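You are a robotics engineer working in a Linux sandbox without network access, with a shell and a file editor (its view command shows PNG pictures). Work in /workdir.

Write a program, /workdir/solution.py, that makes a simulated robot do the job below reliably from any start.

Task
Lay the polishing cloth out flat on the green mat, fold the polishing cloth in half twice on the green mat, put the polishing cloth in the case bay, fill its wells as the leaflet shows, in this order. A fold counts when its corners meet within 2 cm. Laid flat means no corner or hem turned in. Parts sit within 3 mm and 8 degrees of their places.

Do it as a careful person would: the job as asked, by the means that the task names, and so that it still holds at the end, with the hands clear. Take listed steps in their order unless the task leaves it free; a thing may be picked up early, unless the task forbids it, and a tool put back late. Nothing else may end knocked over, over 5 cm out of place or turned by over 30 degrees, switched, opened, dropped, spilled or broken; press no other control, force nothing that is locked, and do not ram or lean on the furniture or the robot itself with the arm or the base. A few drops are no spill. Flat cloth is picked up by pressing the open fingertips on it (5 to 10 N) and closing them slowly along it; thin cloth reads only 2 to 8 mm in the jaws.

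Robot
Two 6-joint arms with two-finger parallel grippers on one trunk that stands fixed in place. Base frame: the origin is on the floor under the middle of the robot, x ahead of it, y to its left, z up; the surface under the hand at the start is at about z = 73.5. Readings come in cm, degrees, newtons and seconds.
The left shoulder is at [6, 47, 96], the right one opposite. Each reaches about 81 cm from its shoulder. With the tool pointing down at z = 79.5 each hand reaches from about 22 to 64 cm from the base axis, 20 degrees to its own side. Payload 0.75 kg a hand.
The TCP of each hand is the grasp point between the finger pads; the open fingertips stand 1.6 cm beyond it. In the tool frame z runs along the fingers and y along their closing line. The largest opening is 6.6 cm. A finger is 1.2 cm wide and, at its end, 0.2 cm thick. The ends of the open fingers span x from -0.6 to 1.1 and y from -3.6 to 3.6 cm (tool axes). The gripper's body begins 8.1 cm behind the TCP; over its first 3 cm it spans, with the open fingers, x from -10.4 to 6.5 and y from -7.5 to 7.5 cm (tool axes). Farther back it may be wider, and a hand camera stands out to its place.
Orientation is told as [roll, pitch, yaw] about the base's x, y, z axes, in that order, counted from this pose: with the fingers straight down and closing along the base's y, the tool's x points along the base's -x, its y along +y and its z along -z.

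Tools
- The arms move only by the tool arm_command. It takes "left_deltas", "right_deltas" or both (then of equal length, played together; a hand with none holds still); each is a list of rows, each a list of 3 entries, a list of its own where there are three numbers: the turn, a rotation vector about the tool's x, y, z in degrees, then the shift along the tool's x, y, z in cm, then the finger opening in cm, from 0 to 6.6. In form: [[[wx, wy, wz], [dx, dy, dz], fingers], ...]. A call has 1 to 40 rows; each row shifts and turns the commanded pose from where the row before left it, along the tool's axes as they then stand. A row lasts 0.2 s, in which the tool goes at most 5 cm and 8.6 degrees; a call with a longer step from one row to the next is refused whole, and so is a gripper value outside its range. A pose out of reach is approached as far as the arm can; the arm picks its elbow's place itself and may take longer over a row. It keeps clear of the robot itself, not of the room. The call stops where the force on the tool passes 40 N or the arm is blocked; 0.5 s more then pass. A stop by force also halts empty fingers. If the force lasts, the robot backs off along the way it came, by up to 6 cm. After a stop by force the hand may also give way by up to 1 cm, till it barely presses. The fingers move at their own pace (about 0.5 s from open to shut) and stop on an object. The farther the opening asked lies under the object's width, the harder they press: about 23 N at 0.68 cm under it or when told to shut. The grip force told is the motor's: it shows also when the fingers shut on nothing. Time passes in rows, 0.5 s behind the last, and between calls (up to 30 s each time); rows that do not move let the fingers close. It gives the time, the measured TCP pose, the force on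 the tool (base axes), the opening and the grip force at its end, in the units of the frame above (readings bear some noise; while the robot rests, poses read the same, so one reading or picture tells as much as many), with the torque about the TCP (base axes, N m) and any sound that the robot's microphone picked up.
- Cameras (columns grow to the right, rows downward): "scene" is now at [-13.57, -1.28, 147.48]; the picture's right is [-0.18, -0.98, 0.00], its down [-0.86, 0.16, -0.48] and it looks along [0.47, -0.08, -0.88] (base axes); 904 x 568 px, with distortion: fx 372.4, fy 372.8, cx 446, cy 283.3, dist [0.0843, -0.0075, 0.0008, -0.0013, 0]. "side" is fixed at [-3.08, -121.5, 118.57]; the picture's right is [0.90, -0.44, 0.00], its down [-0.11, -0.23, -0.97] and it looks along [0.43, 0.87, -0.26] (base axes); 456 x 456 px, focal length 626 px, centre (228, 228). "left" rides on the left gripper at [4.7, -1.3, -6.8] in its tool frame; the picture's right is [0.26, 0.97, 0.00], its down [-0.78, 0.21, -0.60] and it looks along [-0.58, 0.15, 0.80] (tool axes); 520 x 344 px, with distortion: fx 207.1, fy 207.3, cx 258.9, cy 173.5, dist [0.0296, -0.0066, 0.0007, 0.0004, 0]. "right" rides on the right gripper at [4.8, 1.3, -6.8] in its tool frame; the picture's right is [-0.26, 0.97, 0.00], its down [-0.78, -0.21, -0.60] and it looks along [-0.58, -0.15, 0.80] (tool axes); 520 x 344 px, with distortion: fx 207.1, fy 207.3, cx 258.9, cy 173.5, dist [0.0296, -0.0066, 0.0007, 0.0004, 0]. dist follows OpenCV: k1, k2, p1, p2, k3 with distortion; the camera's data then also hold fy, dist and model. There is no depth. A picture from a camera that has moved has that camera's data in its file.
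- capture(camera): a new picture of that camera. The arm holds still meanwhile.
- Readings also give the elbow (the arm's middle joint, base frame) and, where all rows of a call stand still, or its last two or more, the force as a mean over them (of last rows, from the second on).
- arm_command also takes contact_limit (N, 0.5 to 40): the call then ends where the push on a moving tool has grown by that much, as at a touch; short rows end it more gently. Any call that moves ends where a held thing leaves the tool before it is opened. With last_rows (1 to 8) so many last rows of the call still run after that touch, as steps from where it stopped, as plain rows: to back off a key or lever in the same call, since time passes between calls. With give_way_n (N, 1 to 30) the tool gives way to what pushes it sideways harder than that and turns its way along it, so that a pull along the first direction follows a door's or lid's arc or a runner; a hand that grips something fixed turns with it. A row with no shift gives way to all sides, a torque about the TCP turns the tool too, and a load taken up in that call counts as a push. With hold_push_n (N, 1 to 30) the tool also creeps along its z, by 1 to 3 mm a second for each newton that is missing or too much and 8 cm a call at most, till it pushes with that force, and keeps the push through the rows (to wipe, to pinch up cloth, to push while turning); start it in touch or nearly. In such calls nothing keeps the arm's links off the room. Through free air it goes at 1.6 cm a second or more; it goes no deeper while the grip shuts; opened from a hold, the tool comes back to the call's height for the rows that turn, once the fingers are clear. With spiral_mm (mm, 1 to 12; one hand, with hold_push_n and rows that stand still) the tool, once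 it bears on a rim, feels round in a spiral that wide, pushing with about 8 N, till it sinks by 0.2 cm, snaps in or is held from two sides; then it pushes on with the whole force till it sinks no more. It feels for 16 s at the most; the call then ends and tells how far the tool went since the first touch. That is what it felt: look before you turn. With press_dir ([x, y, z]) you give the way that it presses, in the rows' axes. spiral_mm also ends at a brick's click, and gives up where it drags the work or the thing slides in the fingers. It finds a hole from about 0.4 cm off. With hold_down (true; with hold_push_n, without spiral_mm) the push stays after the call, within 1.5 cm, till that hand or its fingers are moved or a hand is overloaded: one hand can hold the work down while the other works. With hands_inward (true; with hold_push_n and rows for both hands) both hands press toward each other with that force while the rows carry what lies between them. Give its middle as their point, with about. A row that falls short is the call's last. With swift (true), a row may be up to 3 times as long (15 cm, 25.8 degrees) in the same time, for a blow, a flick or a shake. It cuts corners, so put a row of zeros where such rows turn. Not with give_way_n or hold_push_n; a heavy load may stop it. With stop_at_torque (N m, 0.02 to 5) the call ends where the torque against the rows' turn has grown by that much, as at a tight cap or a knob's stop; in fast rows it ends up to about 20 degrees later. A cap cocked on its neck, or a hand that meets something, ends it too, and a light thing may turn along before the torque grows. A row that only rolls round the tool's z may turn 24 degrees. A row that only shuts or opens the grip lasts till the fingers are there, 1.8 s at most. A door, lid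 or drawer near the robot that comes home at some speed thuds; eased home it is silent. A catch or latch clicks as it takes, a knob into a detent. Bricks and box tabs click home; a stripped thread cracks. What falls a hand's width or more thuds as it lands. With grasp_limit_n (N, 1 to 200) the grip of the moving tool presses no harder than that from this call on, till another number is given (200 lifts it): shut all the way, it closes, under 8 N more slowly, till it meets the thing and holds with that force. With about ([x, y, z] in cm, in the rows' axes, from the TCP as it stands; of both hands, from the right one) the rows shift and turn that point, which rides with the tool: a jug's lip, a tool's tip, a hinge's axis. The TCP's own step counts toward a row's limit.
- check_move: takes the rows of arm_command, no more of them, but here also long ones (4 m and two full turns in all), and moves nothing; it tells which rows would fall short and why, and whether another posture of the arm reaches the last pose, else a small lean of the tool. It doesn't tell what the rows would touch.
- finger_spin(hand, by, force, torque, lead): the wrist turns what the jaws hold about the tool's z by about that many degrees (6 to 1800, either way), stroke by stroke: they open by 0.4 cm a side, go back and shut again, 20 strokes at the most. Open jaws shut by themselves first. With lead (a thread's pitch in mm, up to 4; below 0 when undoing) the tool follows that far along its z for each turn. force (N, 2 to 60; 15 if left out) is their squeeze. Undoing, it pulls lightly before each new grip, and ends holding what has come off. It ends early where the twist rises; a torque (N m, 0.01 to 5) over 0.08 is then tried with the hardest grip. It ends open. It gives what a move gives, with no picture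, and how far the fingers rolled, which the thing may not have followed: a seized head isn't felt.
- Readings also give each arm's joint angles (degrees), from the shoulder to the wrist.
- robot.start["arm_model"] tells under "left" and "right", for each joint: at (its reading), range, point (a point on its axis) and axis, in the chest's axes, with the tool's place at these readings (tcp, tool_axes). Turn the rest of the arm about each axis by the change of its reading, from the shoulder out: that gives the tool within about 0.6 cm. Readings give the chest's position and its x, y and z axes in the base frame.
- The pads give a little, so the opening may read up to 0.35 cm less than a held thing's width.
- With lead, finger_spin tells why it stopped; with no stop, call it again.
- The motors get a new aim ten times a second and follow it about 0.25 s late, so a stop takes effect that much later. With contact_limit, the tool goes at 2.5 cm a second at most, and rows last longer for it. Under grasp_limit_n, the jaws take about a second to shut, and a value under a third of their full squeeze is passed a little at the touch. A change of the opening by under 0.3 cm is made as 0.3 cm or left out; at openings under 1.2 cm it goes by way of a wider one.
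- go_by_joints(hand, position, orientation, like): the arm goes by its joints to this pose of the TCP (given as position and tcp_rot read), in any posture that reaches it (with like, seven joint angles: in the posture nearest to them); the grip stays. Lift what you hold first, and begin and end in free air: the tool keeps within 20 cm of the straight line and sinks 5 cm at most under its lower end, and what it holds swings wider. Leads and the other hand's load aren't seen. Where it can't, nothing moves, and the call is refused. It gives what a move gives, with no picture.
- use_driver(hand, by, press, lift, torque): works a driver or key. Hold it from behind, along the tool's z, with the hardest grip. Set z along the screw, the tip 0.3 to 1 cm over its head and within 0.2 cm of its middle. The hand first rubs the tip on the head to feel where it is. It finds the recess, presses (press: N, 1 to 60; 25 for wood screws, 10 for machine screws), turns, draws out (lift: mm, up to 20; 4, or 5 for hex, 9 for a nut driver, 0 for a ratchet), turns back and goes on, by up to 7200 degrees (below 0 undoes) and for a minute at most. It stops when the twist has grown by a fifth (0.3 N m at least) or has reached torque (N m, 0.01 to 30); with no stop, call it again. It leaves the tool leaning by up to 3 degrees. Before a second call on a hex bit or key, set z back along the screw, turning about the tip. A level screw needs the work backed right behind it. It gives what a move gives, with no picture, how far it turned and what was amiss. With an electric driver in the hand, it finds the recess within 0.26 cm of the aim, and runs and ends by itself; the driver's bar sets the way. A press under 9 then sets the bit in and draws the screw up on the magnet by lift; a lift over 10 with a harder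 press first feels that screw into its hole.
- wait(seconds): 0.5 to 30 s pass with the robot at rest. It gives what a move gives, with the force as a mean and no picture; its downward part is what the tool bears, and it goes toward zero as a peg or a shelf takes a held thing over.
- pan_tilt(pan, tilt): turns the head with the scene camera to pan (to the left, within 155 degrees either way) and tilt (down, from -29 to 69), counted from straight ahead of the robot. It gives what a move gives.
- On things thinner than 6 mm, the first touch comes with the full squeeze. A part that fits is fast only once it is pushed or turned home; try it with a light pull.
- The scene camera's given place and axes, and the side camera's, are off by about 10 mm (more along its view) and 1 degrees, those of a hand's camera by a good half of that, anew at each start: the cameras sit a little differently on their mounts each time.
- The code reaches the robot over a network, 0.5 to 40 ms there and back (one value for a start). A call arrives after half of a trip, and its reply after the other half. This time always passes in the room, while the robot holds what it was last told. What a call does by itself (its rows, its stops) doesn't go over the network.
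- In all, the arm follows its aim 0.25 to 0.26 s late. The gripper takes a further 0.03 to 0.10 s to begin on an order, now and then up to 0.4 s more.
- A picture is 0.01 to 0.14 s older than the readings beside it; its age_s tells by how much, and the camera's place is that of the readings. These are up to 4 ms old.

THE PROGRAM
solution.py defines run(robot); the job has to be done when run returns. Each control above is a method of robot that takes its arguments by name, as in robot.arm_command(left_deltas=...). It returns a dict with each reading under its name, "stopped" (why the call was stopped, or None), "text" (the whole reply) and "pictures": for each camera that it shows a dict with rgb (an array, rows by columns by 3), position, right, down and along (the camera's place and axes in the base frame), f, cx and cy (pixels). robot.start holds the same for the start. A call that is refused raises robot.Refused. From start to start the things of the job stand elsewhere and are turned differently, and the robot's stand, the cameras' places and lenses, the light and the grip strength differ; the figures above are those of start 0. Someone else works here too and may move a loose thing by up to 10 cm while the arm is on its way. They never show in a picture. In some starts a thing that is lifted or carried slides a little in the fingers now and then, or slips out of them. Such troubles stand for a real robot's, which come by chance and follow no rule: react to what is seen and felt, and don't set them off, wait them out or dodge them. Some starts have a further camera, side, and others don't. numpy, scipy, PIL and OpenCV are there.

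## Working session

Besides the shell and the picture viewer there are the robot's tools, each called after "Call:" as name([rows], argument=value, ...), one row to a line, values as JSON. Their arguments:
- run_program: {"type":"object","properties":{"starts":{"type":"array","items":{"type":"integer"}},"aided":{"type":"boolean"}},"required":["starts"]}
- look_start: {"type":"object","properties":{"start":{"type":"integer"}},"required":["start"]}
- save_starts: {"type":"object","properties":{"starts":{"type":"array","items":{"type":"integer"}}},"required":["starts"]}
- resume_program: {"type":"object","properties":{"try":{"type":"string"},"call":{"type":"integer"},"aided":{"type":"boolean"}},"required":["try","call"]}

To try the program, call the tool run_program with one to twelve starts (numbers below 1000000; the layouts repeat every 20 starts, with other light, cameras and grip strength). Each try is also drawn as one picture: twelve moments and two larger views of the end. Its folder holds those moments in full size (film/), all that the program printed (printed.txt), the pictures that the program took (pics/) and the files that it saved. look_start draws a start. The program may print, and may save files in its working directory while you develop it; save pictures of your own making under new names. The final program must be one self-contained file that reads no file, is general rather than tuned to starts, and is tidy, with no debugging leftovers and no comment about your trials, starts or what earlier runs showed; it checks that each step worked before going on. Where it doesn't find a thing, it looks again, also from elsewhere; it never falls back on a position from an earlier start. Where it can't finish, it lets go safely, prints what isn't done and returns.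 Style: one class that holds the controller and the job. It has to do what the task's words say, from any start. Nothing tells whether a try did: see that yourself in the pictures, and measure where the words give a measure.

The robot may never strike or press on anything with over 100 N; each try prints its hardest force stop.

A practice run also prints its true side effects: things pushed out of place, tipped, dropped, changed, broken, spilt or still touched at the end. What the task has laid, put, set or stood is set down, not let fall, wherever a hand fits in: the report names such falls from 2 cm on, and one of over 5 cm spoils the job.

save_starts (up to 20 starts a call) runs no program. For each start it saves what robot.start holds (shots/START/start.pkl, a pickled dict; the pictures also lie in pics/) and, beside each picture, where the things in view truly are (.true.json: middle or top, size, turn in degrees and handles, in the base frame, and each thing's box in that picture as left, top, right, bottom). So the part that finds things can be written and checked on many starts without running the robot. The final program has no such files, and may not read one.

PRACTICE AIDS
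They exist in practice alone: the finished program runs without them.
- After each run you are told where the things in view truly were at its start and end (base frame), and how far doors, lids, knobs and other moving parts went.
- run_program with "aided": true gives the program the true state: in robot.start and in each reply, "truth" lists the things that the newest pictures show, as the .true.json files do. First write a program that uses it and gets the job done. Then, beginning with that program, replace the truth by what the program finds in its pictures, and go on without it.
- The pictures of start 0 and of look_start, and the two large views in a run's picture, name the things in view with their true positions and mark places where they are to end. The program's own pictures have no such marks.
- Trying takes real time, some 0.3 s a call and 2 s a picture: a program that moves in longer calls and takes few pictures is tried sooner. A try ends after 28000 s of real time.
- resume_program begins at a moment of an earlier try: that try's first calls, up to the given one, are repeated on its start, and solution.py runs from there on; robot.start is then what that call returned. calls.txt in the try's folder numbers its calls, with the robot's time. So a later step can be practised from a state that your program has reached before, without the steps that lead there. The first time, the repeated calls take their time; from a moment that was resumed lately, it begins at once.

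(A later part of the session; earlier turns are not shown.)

```bash
cd /workdir && cat src/40_cloth_hand.py src/45_flat.py
```

```text
    # ----------------------------------------------------- handling the cloth

    def surface(self, point):
        return MAT_Z if np.abs((point - self.mat) @ self.mat_axes)[:2].max() < MAT / 2 else TABLE_Z

    def corner_spot(self, hand, corner, inset, skew=0):
        """Where and how to pinch a corner with level fingertips, best across its middle line; or None."""
        point = corner["tip"] + toward(corner["yaw"]) * inset
        point = at_height(point, self.surface(point))
        out = self.bearing(hand, point)
        options = []
        for change in range(-180, 180, 10):
            yaw = corner["yaw"] + skew + change
            if abs(wrap(yaw - out)) > 130:
                continue
            way = np.sign(np.cos(np.radians(yaw - out)))
            for lean in range(0, 39 if way > 0 else 31, 2):
                if self.reaches(hand, point - UP * 1.2, tool_axes(yaw, lean * way)):
                    if self.clearance(point, tool_axes(yaw, lean * way)) > 0.8:
                        options.append((lean / 2 + abs(wrap(change, 180)) + abs(wrap(yaw - out)) / 20, yaw, lean * way))
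                    break
        return (point, tool_axes(*min(options)[1:])) if options else None

    def pressing_step(self, hand, point):
        """How far the command sinks for a few newtons more; the arm is softer farther out."""
        return np.clip(0.45 * (norm((point - self.shoulder[hand])[:2]) / 50) ** 2, 0.18, 0.45)

    def press(self, points):
        """Sink the fingertips from just over {hand: point} till they press on it."""
        free = {h: self.reading[h + "_ft_force"][2] for h in points}
        steps = {h: self.pressing_step(h, points[h]) for h in points}
        sunk = dict.fromkeys(points, 0)
        while steps:
            before, way = {h: self.pose(h)[0] - points[h] for h in steps}, {}
            for h, off in before.items():
                step = steps[h] * (1.6 if off[2] > 0.9 and self.reading[h + "_ft_force"][2] - free[h] < 5 else 1)
                sunk[h] += step
                way[h] = (self.aim(h)[0] - UP * step - at_height(off, 0) * 0.6 * (off[2] > 0.6), self.aim(h)[1], None)
            self.play(self.route([way]))
            for h, off in before.items():
                push, height = self.reading[h + "_ft_force"][2] - free[h], self.pose(h)[0][2] - points[h][2]
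                stalled = off[2] - height < steps[h] / 2
                if push > (9 if stalled else 14) + 7 * (height > 0.55) or sunk[h] > 2.8:
                    del steps[h]

    def touch_down(self, spots):
        """Bring the fingertips down on {hand: (point, axes)} and press them on."""
        sinking, free = dict(spots), None
        for height in (3.2, 2.4, 1.8, 1.3):
            self.steer({h: (point + UP * height, axes) for h, (point, axes) in sinking.items()})
            free = free or {h: self.reading[h + "_ft_force"][2] for h in spots}
            sinking = {h: spot for h, spot in sinking.items() if self.reading[h + "_ft_force"][2] - free[h] < 16}
            if not sinking:
                return
        self.press({h: point for h, (point, _) in sinking.items()})

    def slide(self, goals):
        """Slide the pressing fingertips over the table to {hand: point}."""
        starts = {h: (self.pose(h)[0], *self.aim(h)) for h in goals}
        ways = {h: at_height(goals[h] - starts[h][0], 0) for h in goals}
        log = []
        for _ in range(30):
            rests = {h: at_height(goals[h] - self.pose(h)[0], 0) for h in goals}
            rests = {h: rest for h, rest in rests.items() if rest @ unit(ways[h]) > 0.15}
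            log.append("/".join("%.1f,%.0f" % (norm(rest), self.reading[h + "_ft_force"][2]) for h, rest in rests.items()))
            if not rests:
                break
            most = max(map(norm, rests.values()))
            share, way = np.clip(0.7, 0.3 / most, 3 / most), {}
            for h, rest in rests.items():
                start, aimed, axes = starts[h]
                gone = at_height(self.pose(h)[0] - start, 0)
                drift = gone - unit(ways[h]) * (gone @ unit(ways[h]))
                point = at_height(self.aim(h)[0] + rest * share - drift * 0.5, self.pose(h)[0][2] + aimed[2] - start[2])
                way[h] = (point, axes, None)
            if not self.play(self.route([way], 1)):
                break
        self.trace("slid " + " ".join(log), goals)

    def lift_off(self, *hands):
        """Take the sideways push off the pressing fingertips, then lift them."""
        ends = {h: (self.pose(h)[0], *self.aim(h)) for h in hands}
        self.play(self.route([{h: (at_height(end, aimed[2]), axes, None) for h, (end, aimed, axes) in ends.items()},
                              {h: (end + UP * 3.5, axes, None) for h, (end, _, axes) in ends.items()}], 0.9))

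    def peek(self, tag):
        pass

    def holds_all(self):
        return all(map(self.holds, HANDS))

    def correct_touch(self, spots, tolerance):
        """Set pressing fingertips down anew where they have missed {hand: (point, axes)}."""
        for _ in range(2):
            misses = {h: at_height(spots[h][0] - self.pose(h)[0], 0) for h in spots}
            aims = {h: self.aim(h) for h in spots if norm(misses[h]) > tolerance}
            self.trace("miss %s" % [m[:2].round(2) for m in misses.values()], [])
            if not aims:
                return
            self.play(self.route([{h: (point + misses[h] * share + UP * lift, axes, None) for h, (point, axes) in aims.items()}
                                  for share, lift in ((0, 2.6), (1, 2.6), (1, 0))], 0.7))

    def pinch(self, spots, tolerance=0.6):
        """Press the open fingers on {hand: (point, axes)}, shut them and lift a little; True if all hold."""
        self.touch_down(spots)
        self.correct_touch(spots, tolerance)
        self.trace("down off %s" % [(self.pose(h)[0] - spots[h][0]).round(2) for h in spots], spots)
        self.peek("down")
        if any(norm(self.pose(h)[0] - spots[h][0]) > 3.5 for h in spots):
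            self.lift_off(*spots)
            return False
        eased = {h: (self.aim(h)[0] + UP * 0.6 * self.pressing_step(h, spots[h][0]), self.aim(h)[1], 0) for h in spots}
        if not self.play(self.route([eased, eased])):
            self.press({h: point for h, (point, _) in spots.items()})
            self.grip({h: [0, 0] for h in spots})
        self.play(self.route([{h: (point + UP * 2.6, axes, 0) for h, (point, axes) in spots.items()}], 0.8))
        self.grip({h: [0] for h in spots})
        self.trace("pinch", spots)
        self.peek("up")
        return all(map(self.holds, spots))

    def corner_spots(self, corners, inset, skew=0):
        """Spots for pinching {hand: corner} with the grippers clear of each other, or None."""
        spots = {h: corner and self.corner_spot(h, corner, inset, skew) for h, corner in corners.items()}
        if None in spots.values():
            return None
        return spots if self.hands_apart(*(spots.get(h, self.pose(h)) for h in HANDS)) > 2 else None

    def take_corners(self, corners):
        """Pinch {hand: corner} and lift them a little; False if one cannot be had."""
        self.tried = self.tried[-6:] + [c["tip"] for c in corners.values()]
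        doubts = {h: self.own_doubt(corners[h]) for h in corners}
        for more, skew in ((0, 0), (0.3, 0), (0.5, 40), (0.8, -40)):
            spots = self.corner_spots(corners, 1.1 + more, skew)
            if spots is None:
                return False
            self.approach({h: (point + UP * 4.5, axes) for h, (point, axes) in spots.items()}, OPEN)
            corners = {h: self.corner_from_hand(h, corners[h]) for h in corners}
            spots = self.corner_spots(corners, 1.1 + more, skew)
            if spots is None:
                return False
            for h in spots:
                self.grip_turn[h] = yaw_of(spots[h][1]) - corners[h]["yaw"]
                self.grip_doubt[h] = min(self.own_doubt(corners[h]), doubts[h])
            self.approach({h: (point + UP * 4, axes) for h, (point, axes) in spots.items()}, 4.6 + 2 * more)
            if self.pinch(spots):
                return True
            corners = {h: corners[h] for h in corners if not self.holds(h)}
        return False

    def held_station(self, hand, point, inward, least=0):
        """The station at which the held corner's middle line points inward, as far as the wrist turns."""
        yaw, out = self.station(hand)[1], self.bearing(hand, point)
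        return point, np.clip(yaw + wrap(inward + self.grip_turn[hand] - yaw), out - 140, out + 140), least

    def let_go(self, *hands, opening=5.5):
        """Open the fingers and lift them off the cloth."""
        self.let_go_at = [(self.pose(h)[0], self.grip_doubt[h]) for h in hands if self.holds(h)]
        self.grip({h: np.minimum([2, 4, 5.5, 5.5], opening) for h in hands})
        self.play(self.route([{h: (self.aim(h)[0] + UP * 6, self.aim(h)[1], None) for h in hands}], 1.7))

    def put_down(self):
        """Lower whatever the hands still hold of the cloth onto the mat, and let go."""
        holding = list(filter(self.holds, HANDS))
        if any(p[2] > MAT_Z + 6 or p[0] < self.mat[0] - TABLE_EDGE + 2 for p, _ in map(self.pose, holding)):
            holding = holding[:1]
            self.grip({OTHER[holding[0]]: [3, OPEN, OPEN]})
            self.park(OTHER[holding[0]])
            self.drag(holding[0], True)
        if holding:
            self.play(self.route([{h: (at_height(self.aim(h)[0], MAT_Z + 0.5), self.aim(h)[1], None) for h in holding}], 1.5))
            self.let_go(*holding)

    def hand_gap(self):
        return norm(self.pose("left")[0] - self.pose("right")[0])

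    def draw_taut(self, stations_at, span, most, lag):
        """Part the hands till the cloth between them holds them back by lag; gives the span that it allows."""
        while span < most and self.carry([stations_at(span)], 1) and span - self.hand_gap() < lag and self.holds_all():
            span += 0.7 if span - self.hand_gap() > lag - 0.7 or 26 < span < 33 else 1.3
        return self.hand_gap() - 0.3

    def trace(self, tag, hands):
        pass

    # ----------------------------------------------------- laying it out flat

    def laying_line(self):
        """The y at which to lay the cloth: within reach of both hands, its corners clear of the parts."""
        def cost(y):
            corner = {"tip": vec(self.mat[0] - 15.5, y - 15.5, MAT_Z), "yaw": 45}
            spot = self.corner_spot("right", corner, 1.1)
            return (abs(y - self.mat[1]) + 4 * max(0, self.mat[0] + 12.5 - self.farthest_hem(y))
                    + (20 if spot is None else abs(wrap(yaw_of(spot[1]) - 45, 180)) / 10))

        if self.line is None:
            self.line = min(self.mat[1] + np.arange(-2.4, 2.5, 0.8), key=cost)
        return self.line

    def farthest_hem(self, y):
        """The x up to which both hands can stroke out the far corners of a cloth whose middle is at y."""
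        for x in self.mat[0] + np.arange(13, 0, -0.5):
            points = {h: vec(x - 0.9, y + SIDE[h] * (CLOTH / 2 - 0.9), MAT_Z) for h in HANDS}
            if all(self.sliding_axes(h, point, point) is not None for h, point in points.items()):
                break
        return x

    def square_corners(self, sight):
        """The corners of a cloth that lies about square: far left, near left, near right, far right."""
        return [self.box_corner(sight, way) for way in (45, 135, 225, 315)]

    def is_flat(self, sight, lenience=0):
        corners = self.square_corners(sight)
        tips = np.array([c["tip"] for c in corners])
        hems = norm(tips - np.roll(tips, 1, 0))
        self.trace("flat? area %.0f hems %s angles %s blunt %s over %.1f" % (sight["area"], hems.round(1), np.round([c["angle"] for c in corners]), np.round([c["blunt"] for c in corners], 1), self.overhang(sight)), [])
        return (sight["area"] > 862 - 15 * lenience and hems.min() > 28.5 - lenience / 2
                and all(60 < c["angle"] < 105 and c["blunt"] < 0.8 for c in corners)
                and self.overhang(sight) < 0.6 + lenience and abs(wrap(heading(tips[0] - tips[1]))) < 15)

    def is_nearly_flat(self, sight, pulled):
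        """Whether pulling the far corners would do: they lie a little short, or the whole cloth lies too near."""
        corners = self.square_corners(sight)
        tips = np.array([c["tip"] for c in corners])
        return (sight["area"] > 740 and norm(tips - np.roll(tips, 1, 0)).min() > 24.5
                and all(self.corner_doubt(c) < 1.5 or c["tip"][0] < self.mat[0] - TABLE_EDGE + 1 for c in corners[1:3])
                and all(self.own_doubt(c) < 2.5 and not (pulled and c["angle"] > 105) for c in corners[::3]))

    def held_doubts(self, corner):
        """The doubts with which this corner was taken, if a hand has just let go of it."""
        return [doubt for point, doubt in self.let_go_at if norm((corner["tip"] - point)[:2]) < 3.2]

    def tries_at(self, corner):
        return sum(norm(corner["tip"] - tip) < 1.5 for tip in self.tried)

    def own_doubt(self, corner):
        """Like corner_doubt, but a good corner stays trusted however the fingers have bent it."""
        return min([self.corner_doubt(corner), 4] + [max(doubt, 0.9) for doubt in self.held_doubts(corner)])

    def drawing_goal(self):
        return vec(np.clip(self.mat[0] - 13, 34, 39), np.clip(self.mat[1] - 12, -5, 4), MAT_Z)

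    def drag(self, hand, lift):
        """Bring the held corner down at the drawing goal, so that the cloth trails behind it.

        With lift, the cloth is first hung up and taken out over the mat.
        """
        goal = self.drawing_goal()
        if lift:
            point, yaw, _ = self.station(hand)
            tops = [goal + UP * 32 + (vec(14, 30, 0) if hand == "left" else vec(17, 14, 0)) * share
                    for share in np.arange(1, 0, -0.1)]
            top = next((p for p in tops if self.leaning(hand, p + toward(45) * 2, yaw, 30) is not None), tops[-1])
            self.carry([{hand: (at_height(point, MAT_Z + 34), yaw, 0)}, {hand: (top, yaw, 30)}])
        back = heading(self.aim(hand)[0] - goal)
        self.carry([{hand: self.held_station(hand, at_height(goal + toward(back) * gap, z), back)}
                    for gap, z in ((6, MAT_Z + 3), (2.5, MAT_Z + 0.8), (0, MAT_Z + 0.3))])
        self.trace("dragged", [hand])

    def draw_out(self, sight):
        """Draw the cloth across the mat by one corner, which straightens the hems that meet there."""
        goal = self.drawing_goal()

        def cost(option):
            hand, c = option
            return (min(self.corner_doubt(c), 4) / 2 + (hand == "right") + 2 * self.tries_at(c)
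                    + max(0, (c["tip"] - goal) @ vec(1, 0.8, 0) - 14) / 3 + 2 * (norm(c["tip"] - goal) < 6))

        options = [(h, c) for c in sight["corners"] for h in HANDS if self.corner_spot(h, c, 1.1)]
        if options:
            hand, corner = min(options, key=cost)
            self.trace("draw out %s" % (corner["tip"] - self.mat), [])
            if self.take_corners({hand: corner}):
                way = corner["tip"] - goal
                self.drag(hand, hand == "right" or norm(way) < 12 or abs(wrap(heading(way) - corner["yaw"])) > 110)

    def hem_to_take(self, sight, wish, weight):
        """The two corners that look most like the ends of one hem: (cost, corners, way); or None.

        The way is 1 where the cloth lies ahead of that hem and -1 where behind; one against the wish costs weight.
        """
        options = []
        for left, right in permutations(sight["corners"], 2):
            hem = left["tip"] - right["tip"]
            if norm(hem) < 16 or abs(wrap(heading(hem) - 90)) > 75:
                continue
            line = right["tip"] + hem * np.linspace(0.1, 0.9, 9)[:, None]
            astray = norm(line[:, None] - sight["outline"]).min(1).max()
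            way = -np.sign(np.cross(hem, sight["outline"].mean(0) - right["tip"])[2])
            cost = (sum(self.own_doubt(c) + 2 * self.tries_at(c) for c in (left, right)) + astray / 2
                    + abs(norm(hem) - 28.5) / 3 + 3 * (norm(hem) > CLOTH + 1.5) + weight * (way != wish))
            options.append((cost, {"left": left, "right": right}, way))
        options.sort(key=lambda option: option[0])
        return next((option for option in options if self.corner_spots(option[1], 1.1)), None)

    def hem_stations(self, x, y, height, span, way, least=0):
        """Both hands on a hem that lies across at x, with the cloth toward way (1 ahead, -1 behind)."""
        return {h: self.held_station(h, vec(x, y + SIDE[h] * span / 2, MAT_Z + height), -SIDE[h] * (90 - 45 * way),
                                     least) for h in HANDS}

    def laying_path(self, span, way):
        """The stations that lay the cloth down from its hanging height, trailing toward way; or None.

        Trailing behind, it is let down beside the table and drawn up over the edge, which smooths it. Trailing
        ahead, it is swung out and drawn a long way, which unrolls whatever is turned under.
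        """
        y, height, x = self.laying_line(), CLOTH + 2.5, self.mat[0]
        far, brink = min(x + 10.5, self.farthest_hem(y) - 2.5), x - TABLE_EDGE - 4
        for short in np.arange(0, 15, 0.5):
            if way < 0:
                steps = ((x - 14, height, 25), (brink, height, 10), (brink, 20, 0), (brink + 12, 10, 0),
                         (far - short - 9, 3.5, 0), (far - short + 0.3, 1.8, 0), (far - short, 0.3, 0))
            else:
                out, near = x + 15 - short, max(brink + 1, 23)
                steps = ((out - 12, height, 25), (out, height, 25), (out - 10, 24, 20), (near + 5, 10, 0),
                         (near, 5, 0), (near, 1.5, 0))
            path = [self.hem_stations(at, y + max(0, span - CLOTH) / 2, z, span, way, lean) for at, z, lean in steps]
            if self.ways_along(path[:2], 1) and self.ways_along(path[-2:], 1) and self.ways_along(path, 2):
                return path
        return None

    def lay_out(self, corners, way):
        """Hang the cloth from two corners and lay it down trailing toward way; True if it was laid."""
        path = self.take_corners(corners) and self.laying_path(CLOTH - 1, way)
        if not path:
            return False
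        x, y, _ = (path[0]["left"][0] + path[0]["right"][0]) / 2
        lifted = {h: (point + UP * 4, yaw, lean) for h, (point, yaw, lean) in zip(HANDS, map(self.station, HANDS))}
        gap = min(self.hand_gap() - 0.5, 25.5)
        if not (self.carry([lifted, self.hem_stations(x, y, CLOTH - 7, min(gap, 24), way, 25)], 3.5)
                and self.carry([self.hem_stations(x, y, CLOTH + 3, gap, way, 25)], 1.4)):
            return False
        span = self.draw_taut(lambda span: self.hem_stations(x, y, CLOTH + 3, span, way, 25), gap + 1, 44, 3.1)
        self.trace("hang %.1f way %d" % (span, way), HANDS)
        path = self.holds_all() and self.laying_path(span + 0.8, way)
        legs = path and (((path[:3], 3), (path[3:], 2.2)) if way < 0 else ((path[:1], 1), (path[1:3], 4.6), (path[3:], 2.2)))
        if not (legs and all(self.carry(*leg) and self.holds_all() for leg in legs)):
            return False
        self.trace("laid", HANDS)
        if way > 0:
            outline = self.cloth_outline(self.look("scene"))
            if outline is None or np.percentile(outline[0][:, 0], 85) < self.mat[0] - TABLE_EDGE + 16:
                return False
        self.let_go(*HANDS, opening=3.6)
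        return True

    def sliding_axes(self, hand, start, end):
        """Tool axes with which the shut fingertips can stroke the mat from start to end; or None."""
        far = max(start, end, key=lambda p: norm(p - self.shoulder[hand]))
        out = self.bearing(hand, far)
        for change in sorted(range(-90, 91, 30), key=abs):
            leaning = [turn(toward(out - 90) * lean) @ tool_axes(out + change) for lean in range(0, 47, 3)]
            if any(self.reaches(hand, far - UP * 1.2, axes, 1.5) for axes in leaning[-2:] + leaning[:1]):
                axes = next(axes for margin in (4, 2.5, 1.5) for axes in leaning if self.reaches(hand, far - UP * 1.2, axes, margin))
                if min(self.clearance(p, axes, 0) for p in (start, end)) > 0.8:
                    return axes
        return None

    def corner_stroke(self, hand, corner, goal):
        """The stroke (start, axes, end) that brings a far corner to goal; None if there is none.

        Where the corner is out of reach, the fingertips push it ahead from a place farther back on the side hem.
        """
        for back, short in [(0, 0), (0, 0.4), (0, 0.8)] + [(back, 0.4) for back in np.arange(1.5, 16, 1.5)]:
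            inward = -135 * SIDE[hand]
            turned = np.clip(wrap(corner["yaw"] - inward), -5, 5) if back else wrap(corner["yaw"] - inward)
            start = at_height(corner["tip"] + toward(inward + turned) * 1.3 - toward(turned) * back, MAT_Z)
            end = goal + toward(inward) * 1.3 - vec(back + short, 0, 0)
            axes = self.sliding_axes(hand, start, end)
            if axes is not None:
                return start + UP * (0.1 + 0.49 * np.sin(np.radians(lean_of(axes)))), axes, end
        return None

    def pull_corners(self, sight):
        """Stroke the far corners out to where they belong, which draws the whole cloth onto the mat."""
        far_left, near_left, near_right, far_right = self.square_corners(sight)
        corners, near = {"left": far_left, "right": far_right}, np.array([near_left["tip"], near_right["tip"]])
        middle = vec(np.clip(near[:, 0].max() + CLOTH + 0.2, self.mat[0] + 12.4, self.mat[0] + 17),
                     np.clip(near[:, 1].mean(), self.mat[1] - 2.4, self.mat[1] + 2), MAT_Z)

        def strokes():
            plan = {h: self.corner_stroke(h, corners[h], middle + vec(0, SIDE[h] * (CLOTH / 2 + 0.1), 0)) for h in HANDS}
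            return None if None in plan.values() else plan

        plan = strokes()
        if plan is None:
            return
        self.approach({h: (point + UP * 6, axes) for h, (point, axes, _) in plan.items()}, OPEN)
        corners = {h: self.corner_from_hand(h, corners[h]) for h in HANDS}
        plan = None if None in corners.values() else strokes()
        if plan is None:
            return
        self.trace("strokes %s" % [((p - self.mat)[:2].round(1), (e - self.mat)[:2].round(1)) for p, _, e in plan.values()], [])
        self.approach({h: (point + UP * 4.5, axes) for h, (point, axes, _) in plan.items()}, 0)
        self.touch_down({h: plan[h][:2] for h in HANDS})
        self.correct_touch({h: plan[h][:2] for h in HANDS}, 0.45)
        self.slide({h: plan[h][2] for h in HANDS})
        self.lift_off(*HANDS)

    def unfold(self, sight, way):
        """Hang a folded cloth up by its corner that lies toward the heading way, and draw it out."""
        corner = self.box_corner(sight, way)
        if self.take_corners({"left": corner}):
            self.grip_doubt["left"] = 0
            self.drag("left", True)
        self.put_down()

    def lay_flat(self):
        """Lay the cloth out till it is seen to lie flat on the mat; gives that sight, or None."""
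        laid, drawn, pulls = 0, False, 0
        for attempt in range(24):
            sight = self.see_cloth()
            if sight is None:
                return None
            if self.is_flat(sight, 0.5 * (attempt // 8)):
                return sight
            if pulls < 2 and self.is_nearly_flat(sight, pulls):
                pulls += 1
                self.pull_corners(sight)
                continue
            hem = self.hem_to_take(sight, -laid or -1, 6 if laid else 2)
            self.trace("hem %s" % (hem and (round(hem[0], 1), hem[2]),), [])
            drawn = hem is None or hem[0] > (9 if drawn else 6 if attempt else 2.5)
            laid, pulls = 0, 0
            if drawn:
                self.draw_out(sight)
            elif self.lay_out(*hem[1:]):
                laid = hem[2]
            self.put_down()
        return None
```

```bash
cd /workdir && cat src/50_fold.py src/90_job.py; cat tmp/exp_full.py
```

```text
    # --------------------------------------------------------------- folding

    def level_spot(self, hand, point, yaw, least=0, skew=0, margin=2.4):
        """A pose on the mat with level fingertips, or None.

        It leans along its yaw as the reach needs, and turns up to skew away from the shoulder where that helps.
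        """
        options = []
        for change in np.arange(0, skew + 1, 10):
            turned = yaw + change * np.sign(wrap(self.bearing(hand, point) - yaw))
            for lean in range(least, 43, 2):
                spot = at_height(point, MAT_Z + 0.1 + 0.49 * np.sin(np.radians(lean))), tool_axes(turned, lean)
                if self.reaches(hand, spot[0] - UP * 1.2, spot[1], margin):
                    if self.clearance(*spot, 4.8) > 0.6:
                        options.append((lean + change, spot))
                    break
        return min(options, key=lambda option: option[0])[1] if options else None

    def look_placed(self, hand):
        """A hand's picture, with the arm's error learnt anew from the mat's edges in it."""
        camera = self.look(hand)
        change, seen = self.fit_camera(camera, self.mat_edges(), (12, 5, 2), vec(0.5, 0.5, 0.4, 1.5, 1.5, 1.5))
        if np.sort(seen.reshape(4, -1).sum(1))[1] >= 5:
            self.note_arm_error(hand, camera["read"], self.pose_behind(self.moved(camera, change)))
        return self.mounted(camera, self.true_pose(hand, *camera["read"]))

    def edge_middle(self, camera, middle, inward, slack_ahead=0.5):
        """The middle of a full-length edge of the cloth, as this camera shows it near middle; or None.

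        What the edge lacks of its length lies in waves; slack_ahead is their share beyond the middle.
        """
        outline = self.cloth_outline(camera)
        if outline is None:
            return None
        along = np.cross(UP, inward)
        along *= np.sign(along[0])
        u, v = ((outline[0][outline[1]] - middle) @ axis for axis in (along, inward))
        near = v[(abs(u) < 3) & (abs(v) < 3)]
        if len(near) < 8:
            return None
        v = v - np.median(near)
        ends = [u[(abs(u - end * CLOTH / 2) < 3) & (v > 1.2) & (v < 4.5)] for end in (1, -1)]
        if min(len(end) for end in ends) < 6:
            return None
        far, close = (np.median(end) for end in ends)
        self.trace("edge %.2f" % (far - close), [])
        slack = max(0, CLOTH + 0.2 - (far - close))
        return middle + along * ((far + close) / 2 + slack * (slack_ahead - 0.5)) + inward * np.median(near)

    def ridge_stations(self, centre, across, span, height, least=0):
        """Both hands facing each other on a ridge that runs from right to left with the heading across."""
        return {h: self.held_station(h, at_height(centre + toward(across) * SIDE[h] * span / 2, MAT_Z + height),
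                                     across + 90 + 90 * SIDE[h], least) for h in HANDS}

    def edge_near(self, camera, point, inward):
        """The point moved along inward onto the cloth's edge, as this camera shows it; or None."""
        outline = self.cloth_outline(camera, point)
        if outline is None:
            return None
        u, v = ((outline[0][outline[1]] - point) @ axis for axis in (np.cross(UP, inward), inward))
        near = v[(abs(u) < 3) & (abs(v) < 2.5)]
        return point + inward * np.median(near) if len(near) >= 8 else None

    def ridge_path(self, end, across, span, way, least):
        """The stations that hang a doubled cloth up by its ridge, swing it out and lay it, the ridge at end."""
        return [self.ridge_stations(end - toward(way) * back, across, span, height, least)
                for back, height in ((13, 17), (19, 15.5), (11, 8.3), (5, 3.5), (0, 1.2))]

    def strip_spots(self, hem, fold):
        """Where the hands take the once folded cloth: the left one on the lower hem, the right one near the fold."""
        across = heading(hem - fold)
        left = self.level_spot("left", hem + toward(across) * (0.5 - self.OVERLAP), across, 0, 0, 1.7)
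        options = []
        for skew in (0, 10, 20, 30, 45) if left else ():
            for least in range(18, 43, 4):
                right = self.level_spot("right", fold + toward(across) * self.RIN, across + skew, least, 0, 1.7)
                if right:
                    cost = skew + lean_of(right[1]) / 2 + 12 * max(0, 3 - self.hands_apart(left, right))
                    options.append((cost, {"left": left, "right": right}))
        return min(options, key=lambda option: option[0])[1] if options else None

    OVERLAP, ALPHA, SHIFT, RIN, SLIDE, TILT, PULL = 0.6, 10, 0, 0.8, 1.6, 0, 0

    def fold_once(self, sight):
        """Lift the flat cloth by the middles of its side hems and lay it down doubled; True if it was laid."""
        middles = {h: (self.box_corner(sight, 45 * SIDE[h])["tip"] + self.box_corner(sight, 135 * SIDE[h])["tip"]) / 2
                   for h in HANDS}
        across = unit(middles["left"] - middles["right"])
        inward = {h: -across * SIDE[h] for h in HANDS}
        self.approach({h: (p + UP * 14, self.leaning(h, p + UP * 14, heading(inward[h]))) for h, p in middles.items()}, OPEN)
        spots = {}
        for h in HANDS:
            middle = self.edge_middle(self.look_placed(h), middles[h], inward[h], 0.8)
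            middle = middles[h] if middle is None else middle
            spots[h] = self.level_spot(h, middle + inward[h] * 1.2, heading(inward[h]) - self.ALPHA, 0, 30)
            if spots[h] is None:
                return False
            self.grip_turn[h] = 0
        for _ in range(3):
            empty = {h: spots[h] for h in HANDS if not self.holds(h)}
            self.approach({h: (point + UP * 4, axes) for h, (point, axes) in empty.items()}, 4.8)
            if self.pinch(empty):
                break
        else:
            return False
        span, centre = self.hand_gap(), (spots["left"][0] + spots["right"][0]) / 2

        def path(end, span):
            stations = self.ridge_path(end, 90, span, 180, 20)
            return stations[:-1] + [self.ridge_stations(end, 90, span, 1.0)]

        def cost(end):
            spots = self.strip_spots(end + vec(13.8, 0, 0), end - vec(1.4, 0, 0))
            if spots is None:
                return 200
            effort = lean_of(spots["left"][1]) + lean_of(spots["right"][1]) / 2 + abs(yaw_of(spots["right"][1]))
            off = abs(end[1] - self.mat[1])
            return effort + off + max(0, off - 3) * 8 + 40 * max(0, 1 - self.room_along(path(end, span + 0.5)))

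        end = min((vec(max(self.mat[0] - 16.6, 32), self.mat[1] + y, MAT_Z) for y in (-3.6, -3, -2, -1, 0, 1, 2, 3, 3.6)), key=cost)
        self.trace("strip at %s cost %.0f" % (end - self.mat, cost(end)), [])
        if not self.carry([self.ridge_stations(centre, heading(across), span, z) for z in (8, 17)] + path(end, span)[:1], 1.7):
            return False
        span = self.draw_taut(lambda span: path(end, span)[0], span, span + 6, 1.9)
        if not (self.holds_all() and self.carry(path(end, span)[1:], 3.5)):
            return False
        self.trace("laid", HANDS)
        self.let_go(*HANDS)
        return True

    def take_strip(self, sight):
        """Pinch the once folded cloth across its middle; True if both hands hold it.

        A pinch takes one layer only, so the upper hem is first stroked back to bare the lower one, on which it rides.
        """
        hem, fold = ((self.box_corner(sight, way)["tip"] + self.box_corner(sight, -way)["tip"]) / 2 for way in (45, 135))
        across = unit(hem - fold)
        spots = self.strip_spots(hem, fold)
        if spots is None:
            return False

        def hover(height, left_back, right_back):
            return {h: (spots[h][0] + UP * height - across * back, spots[h][1], self.WIDE[h])
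                    for h, back in zip(HANDS, (left_back, right_back))}

        self.approach({h: place[:2] for h, place in hover(13, 5, 5).items()}, OPEN)
        seen = {h: self.edge_middle(self.look_placed(h), point, -across * SIDE[h]) for h, point in zip(HANDS, (hem, fold))}
        self.trace("scene %s %s seen %s" % (hem - self.mat, fold - self.mat, [p if p is None else p - self.mat for p in seen.values()]), [])
        hem, fold = (point if seen[h] is None else seen[h] for h, point in zip(HANDS, (hem, fold)))
        spots = self.strip_spots(hem, fold) or spots
        self.play(self.route([hover(4, 1.3, 5)], 3))
        self.touch_down({"left": (spots["left"][0] - across * 1.3, spots["left"][1])})
        start = self.pose("left")[0]
        self.slide({"left": start - across * self.SLIDE})
        self.trace("R slid %s" % (self.pose("left")[0] - start), [])
        self.lift_off("left")
        self.play(self.route([hover(4, 0, 0), {"left": (None, None, None)}], 3))
        hem, fold = self.edge_near(self.look("left"), hem, across), self.edge_near(self.look("right"), fold, across)
        shift = np.cross(UP, across) * self.SHIFT
        spots = None if hem is None or fold is None else self.strip_spots(hem + shift, fold + shift)
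        if spots is None:
            return False
        self.trace("hem %s fold %s width %.2f" % (hem - self.mat, fold - self.mat, (hem - fold) @ across), [])
        self.across = heading(across)
        return self.pinch(spots, 0.2)

    WIDE = {"left": 4.6, "right": 3.8}

    def fold_again(self, sight):
        """Lift the once folded cloth across its middle and lay it down with the new fold toward the case."""
        if not self.take_strip(sight):
            return False
        held = {h: self.aim(h) for h in HANDS}
        middle = (held["left"][0] + held["right"][0]) / 2
        self.trace("apart %.1f" % self.hands_apart(held["left"], held["right"]), HANDS)

        def poses(centre, across, z, tilt=0):
            rotation, way = turn(UP * (across - self.across)), {}
            for h, (point, axes) in held.items():
                arm = rotation @ at_height(point - middle, 0)
                arm = arm + unit(arm) * self.PULL / 2
                point = at_height(centre, MAT_Z + z) + turn(toward(across + 90) * tilt) @ arm
                rolled = (turn(toward(across) * roll) @ rotation @ axes for roll in sorted(range(-45, 46, 3), key=abs))
                way[h] = (point, next((axes for axes in rolled if self.reaches(h, point, axes, 1.7)), None), None)
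            return way

        def path(end, across):
            return [poses(middle, self.across, z) for z in (8, 16)] + [
                poses(end + toward(across + 90) * back, across, z) for back, z in ((13, 17), (19, 15.5), (11, 8.3), (5, 3.5), (0, 1.3))]

        def cost(place):
            end, across = place
            square = np.array([end + toward(across) * side + toward(across + 90) * back for side in (-8, 8) for back in (-0.5, 15.2)])
            if np.abs((square - self.mat) @ self.mat_axes)[:, :2].max() > MAT / 2 - 0.2:
                return np.inf
            ways = path(end, across)
            if any(way[h][1] is None for way in ways for h in HANDS):
                return np.inf
            room = min(self.clearance(*way[h][:2], 3) for way in ways[-2:] for h in HANDS)
            return abs(across) / 10 + lean_of(ways[-1]["left"][1]) / 4 - (end - self.mat) @ vec(0.4, 0.1, 0) + 40 * max(0, 1 - room)

        places = [(self.on_mat(x, y), across) for x in np.arange(-9, 1, 1.5) for y in range(-14, 3, 2) for across in (0, 15, 30, 45)]
        end, across = min(places, key=cost)
        self.trace("square at %s %d cost %.0f" % (end - self.mat, across, cost((end, across))), [])
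        ways, held_across = path(end, across), self.across
        if not self.play(self.route(ways[:2], 1.5)):
            return False
        self.peek('hung')
        if self.TILT:
            self.play(self.route([poses(middle, held_across, 20, self.TILT), poses(middle, held_across, 18, self.TILT), poses(middle, held_across, 20, self.TILT), ways[1]], 2))
            self.peek('tilted')
        if not (self.play(self.route(ways[2:3], 2)) and self.play(self.route(ways[3:], 3))):
            return False
        self.across = across
        self.trace("laid", HANDS)
        self.peek('laid')
        self.let_go(*HANDS, opening=2)
        self.fold_heading = across - 90
        return True

    def stow_cloth(self, sight):
        """Pinch the folded cloth's last fold and draw it over the case's rim into the bay."""
        if not (self.survey() and self.place_by_case()):
            return False
        hand, bay = "right", self.in_case(*BAY[:2])
        case_error = self.arm_errors[hand][-1]
        ends = [self.box_corner(sight, self.fold_heading + way)["tip"] for way in (45, -45)]
        middle, yaw = (ends[0] + ends[1]) / 2, heading(ends[0] - ends[1])
        inward = toward(yaw + 90)
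        spot = self.level_spot(hand, middle + inward * 0.7, yaw, 0, 10)
        if spot is None:
            return False
        self.approach({hand: (middle + UP * 7, spot[1])}, OPEN)
        for bite in (2.0, 2.4, 2.8):
            middle = self.edge_near(self.look_placed(hand), middle, inward)
            spot = None if middle is None else self.level_spot(hand, middle + inward * (bite - 0.6) / 2, yaw, 0, 10)
            if spot is None:
                return False
            self.approach({hand: (spot[0] + UP * 4.5, spot[1])}, bite + 0.6)
            if self.pinch({hand: spot}):
                break
            self.approach({hand: (middle + UP * 7, spot[1])}, OPEN)
        else:
            return False
        self.grip_turn[hand] = yaw_of(spot[1]) - heading(inward)
        self.arm_errors[hand].append(case_error)
        tail, stations = middle + inward * 11, []
        for x, y, z in ((4.5, 14, 4.5), (3.5, 7, 4.5), (1.8, 0, 4.5), (1.2, -4, 3), (1, -6.8, 2)):
            point = at_height(bay + vec(x, y, 0), MAT_Z + z)
            while self.leaning(hand, point - UP, None) is None or lean_of(self.leaning(hand, point - UP, None)) > 40:
                point = point - toward(self.bearing(hand, point)) * 0.5
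            tail = point + unit(at_height(tail - point, 0)) * 11
            stations.append({hand: self.held_station(hand, point, heading(tail - point))})
        if not self.carry(stations, 1.5):
            return False
        self.steer({hand: (point, self.aim(hand)[1])})
        self.trace("laid", [hand])
        self.let_go(hand, opening=3)
        return True

    # ---------------------------------------------------------------- the job

    def is_strip(self, sight):
        return 410 < sight["area"] < 485 and sight["sides"][0] < 16.7 and 27.5 < sight["sides"][1] < 31.8

    def is_square(self, sight):
        return 185 < sight["area"] < 255 and sight["sides"][1] < 17.5

    def cloth_in_bay(self):
        if not self.survey():
            return False
        bay = self.in_case(*BAY[:2], FLOOR_Z)
        outline = self.cloth_outline(self.look("scene"), bay, FLOOR_Z + 0.6)
        if outline is None:
            return False
        local = (outline[0] - bay) @ self.case_axes
        area = cv2.contourArea(local[:, :2].astype(np.float32))
        self.trace("in bay: area %.0f from %s to %s" % (area, local.min(0)[:2], local.max(0)[:2]), [])
        return area > 120 and np.abs(local[:, :2]).max() < 10.6

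    def do_cloth(self):
        """Lay the cloth flat, fold it twice and stow it; a step that fails is tried again, or all from the start."""
        steps = ((self.is_flat, self.fold_once), (self.is_strip, self.fold_again), (self.is_square, self.stow_cloth))
        for _ in range(3):
            stage, sight = 0, self.lay_flat()
            if sight is None:
                return False
            for _ in range(8):
                finished = steps[stage][1](sight)
                self.put_down()
                if stage == 2 and self.cloth_in_bay():
                    return True
                sight = self.see_cloth()
                if sight and finished and stage < 2 and steps[stage + 1][0](sight):
                    stage += 1
                elif not (sight and steps[stage][0](sight)):
                    break
        return False

    def fill_well(self, name):
        for _ in range(4):
            if self.survey() and name in self.places and self.take_part(name) and self.insert_part(name):
                self.seated.append(name)
                return True
            if self.held:
                return False
        return False

    def work(self):
        self.park()
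        if not (self.calibrate_head() and all(map(self.calibrate_arm, HANDS)) and self.survey()):
            return
        if not self.do_cloth():
            return
        for name in PARTS:
            if not self.fill_well(name):
                return
import sys; sys.path.insert(0,'/workdir')
from dev import *
from dev import print
import traceback
class X(Dev):
    LIMIT=900
    def see_cloth(s):
        if s.robot.clock>s.LIMIT: raise RuntimeError('time')
        s.sight=super().see_cloth(); return s.sight
    def is_flat(s,sight,lenience=0):
        r=super().is_flat(sight,lenience)
        if sight['area']>700: report(s,'flat %s'%r,sight)
        return r
    def draw_out(s,sight): print('R draw'); return super().draw_out(sight)
    def lay_out(s,c,way): r=super().lay_out(c,way); print('R lay',way,r,'t=%.0f'%s.robot.clock); return r
    def pull_corners(s,sight): print('R pull'); return super().pull_corners(sight)
    def fold_once(s,sight): r=super().fold_once(sight); print('R fold_once',r); return r
    def fold_again(s,sight): r=super().fold_again(sight); print('R fold_again',r); return r
    def is_strip(s,sight): r=super().is_strip(sight); print('R strip?',r,'a%.0f'%sight['area']); strip_report(s,sight); return r
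    def is_square(s,sight): r=super().is_square(sight); print('R square?',r,'a%.0f'%sight['area'],np.round(sight['sides'],1)); square_report(s,s.across); return r
    def stow_cloth(s,sight): r=super().stow_cloth(sight); print('R stow',r); return r
    def cloth_in_bay(s):
        r=super().cloth_in_bay(); s.snap('bay'); c=s.corners(); b=s.in_case(*BAY[:2])
        print('R bay',r,((c-b)@s.case_axes)[:,:2].mean(0).round(1),'z',(c[:,2]-FLOOR_Z).round(1),'top %.1f'%(s.thing('polishing cloth')['top_z']-FLOOR_Z),'SPREAD %.2f'%norm(c[:,None]-c[None]).max(),'t=%.0f'%s.robot.clock); return r
def run(robot):
    s=Dev(robot); s.__class__=X; s.across=0
    try:
        v=START//20; s.TILT=30; s.ALPHA=(10,17)[v%2]; print('R alpha',s.ALPHA,'tilt',s.TILT)
        s.setup(); s.survey(); print('R done',s.do_cloth())
    except Exception: print(traceback.format_exc())
    finally: s.held=None; s.look_away()
```

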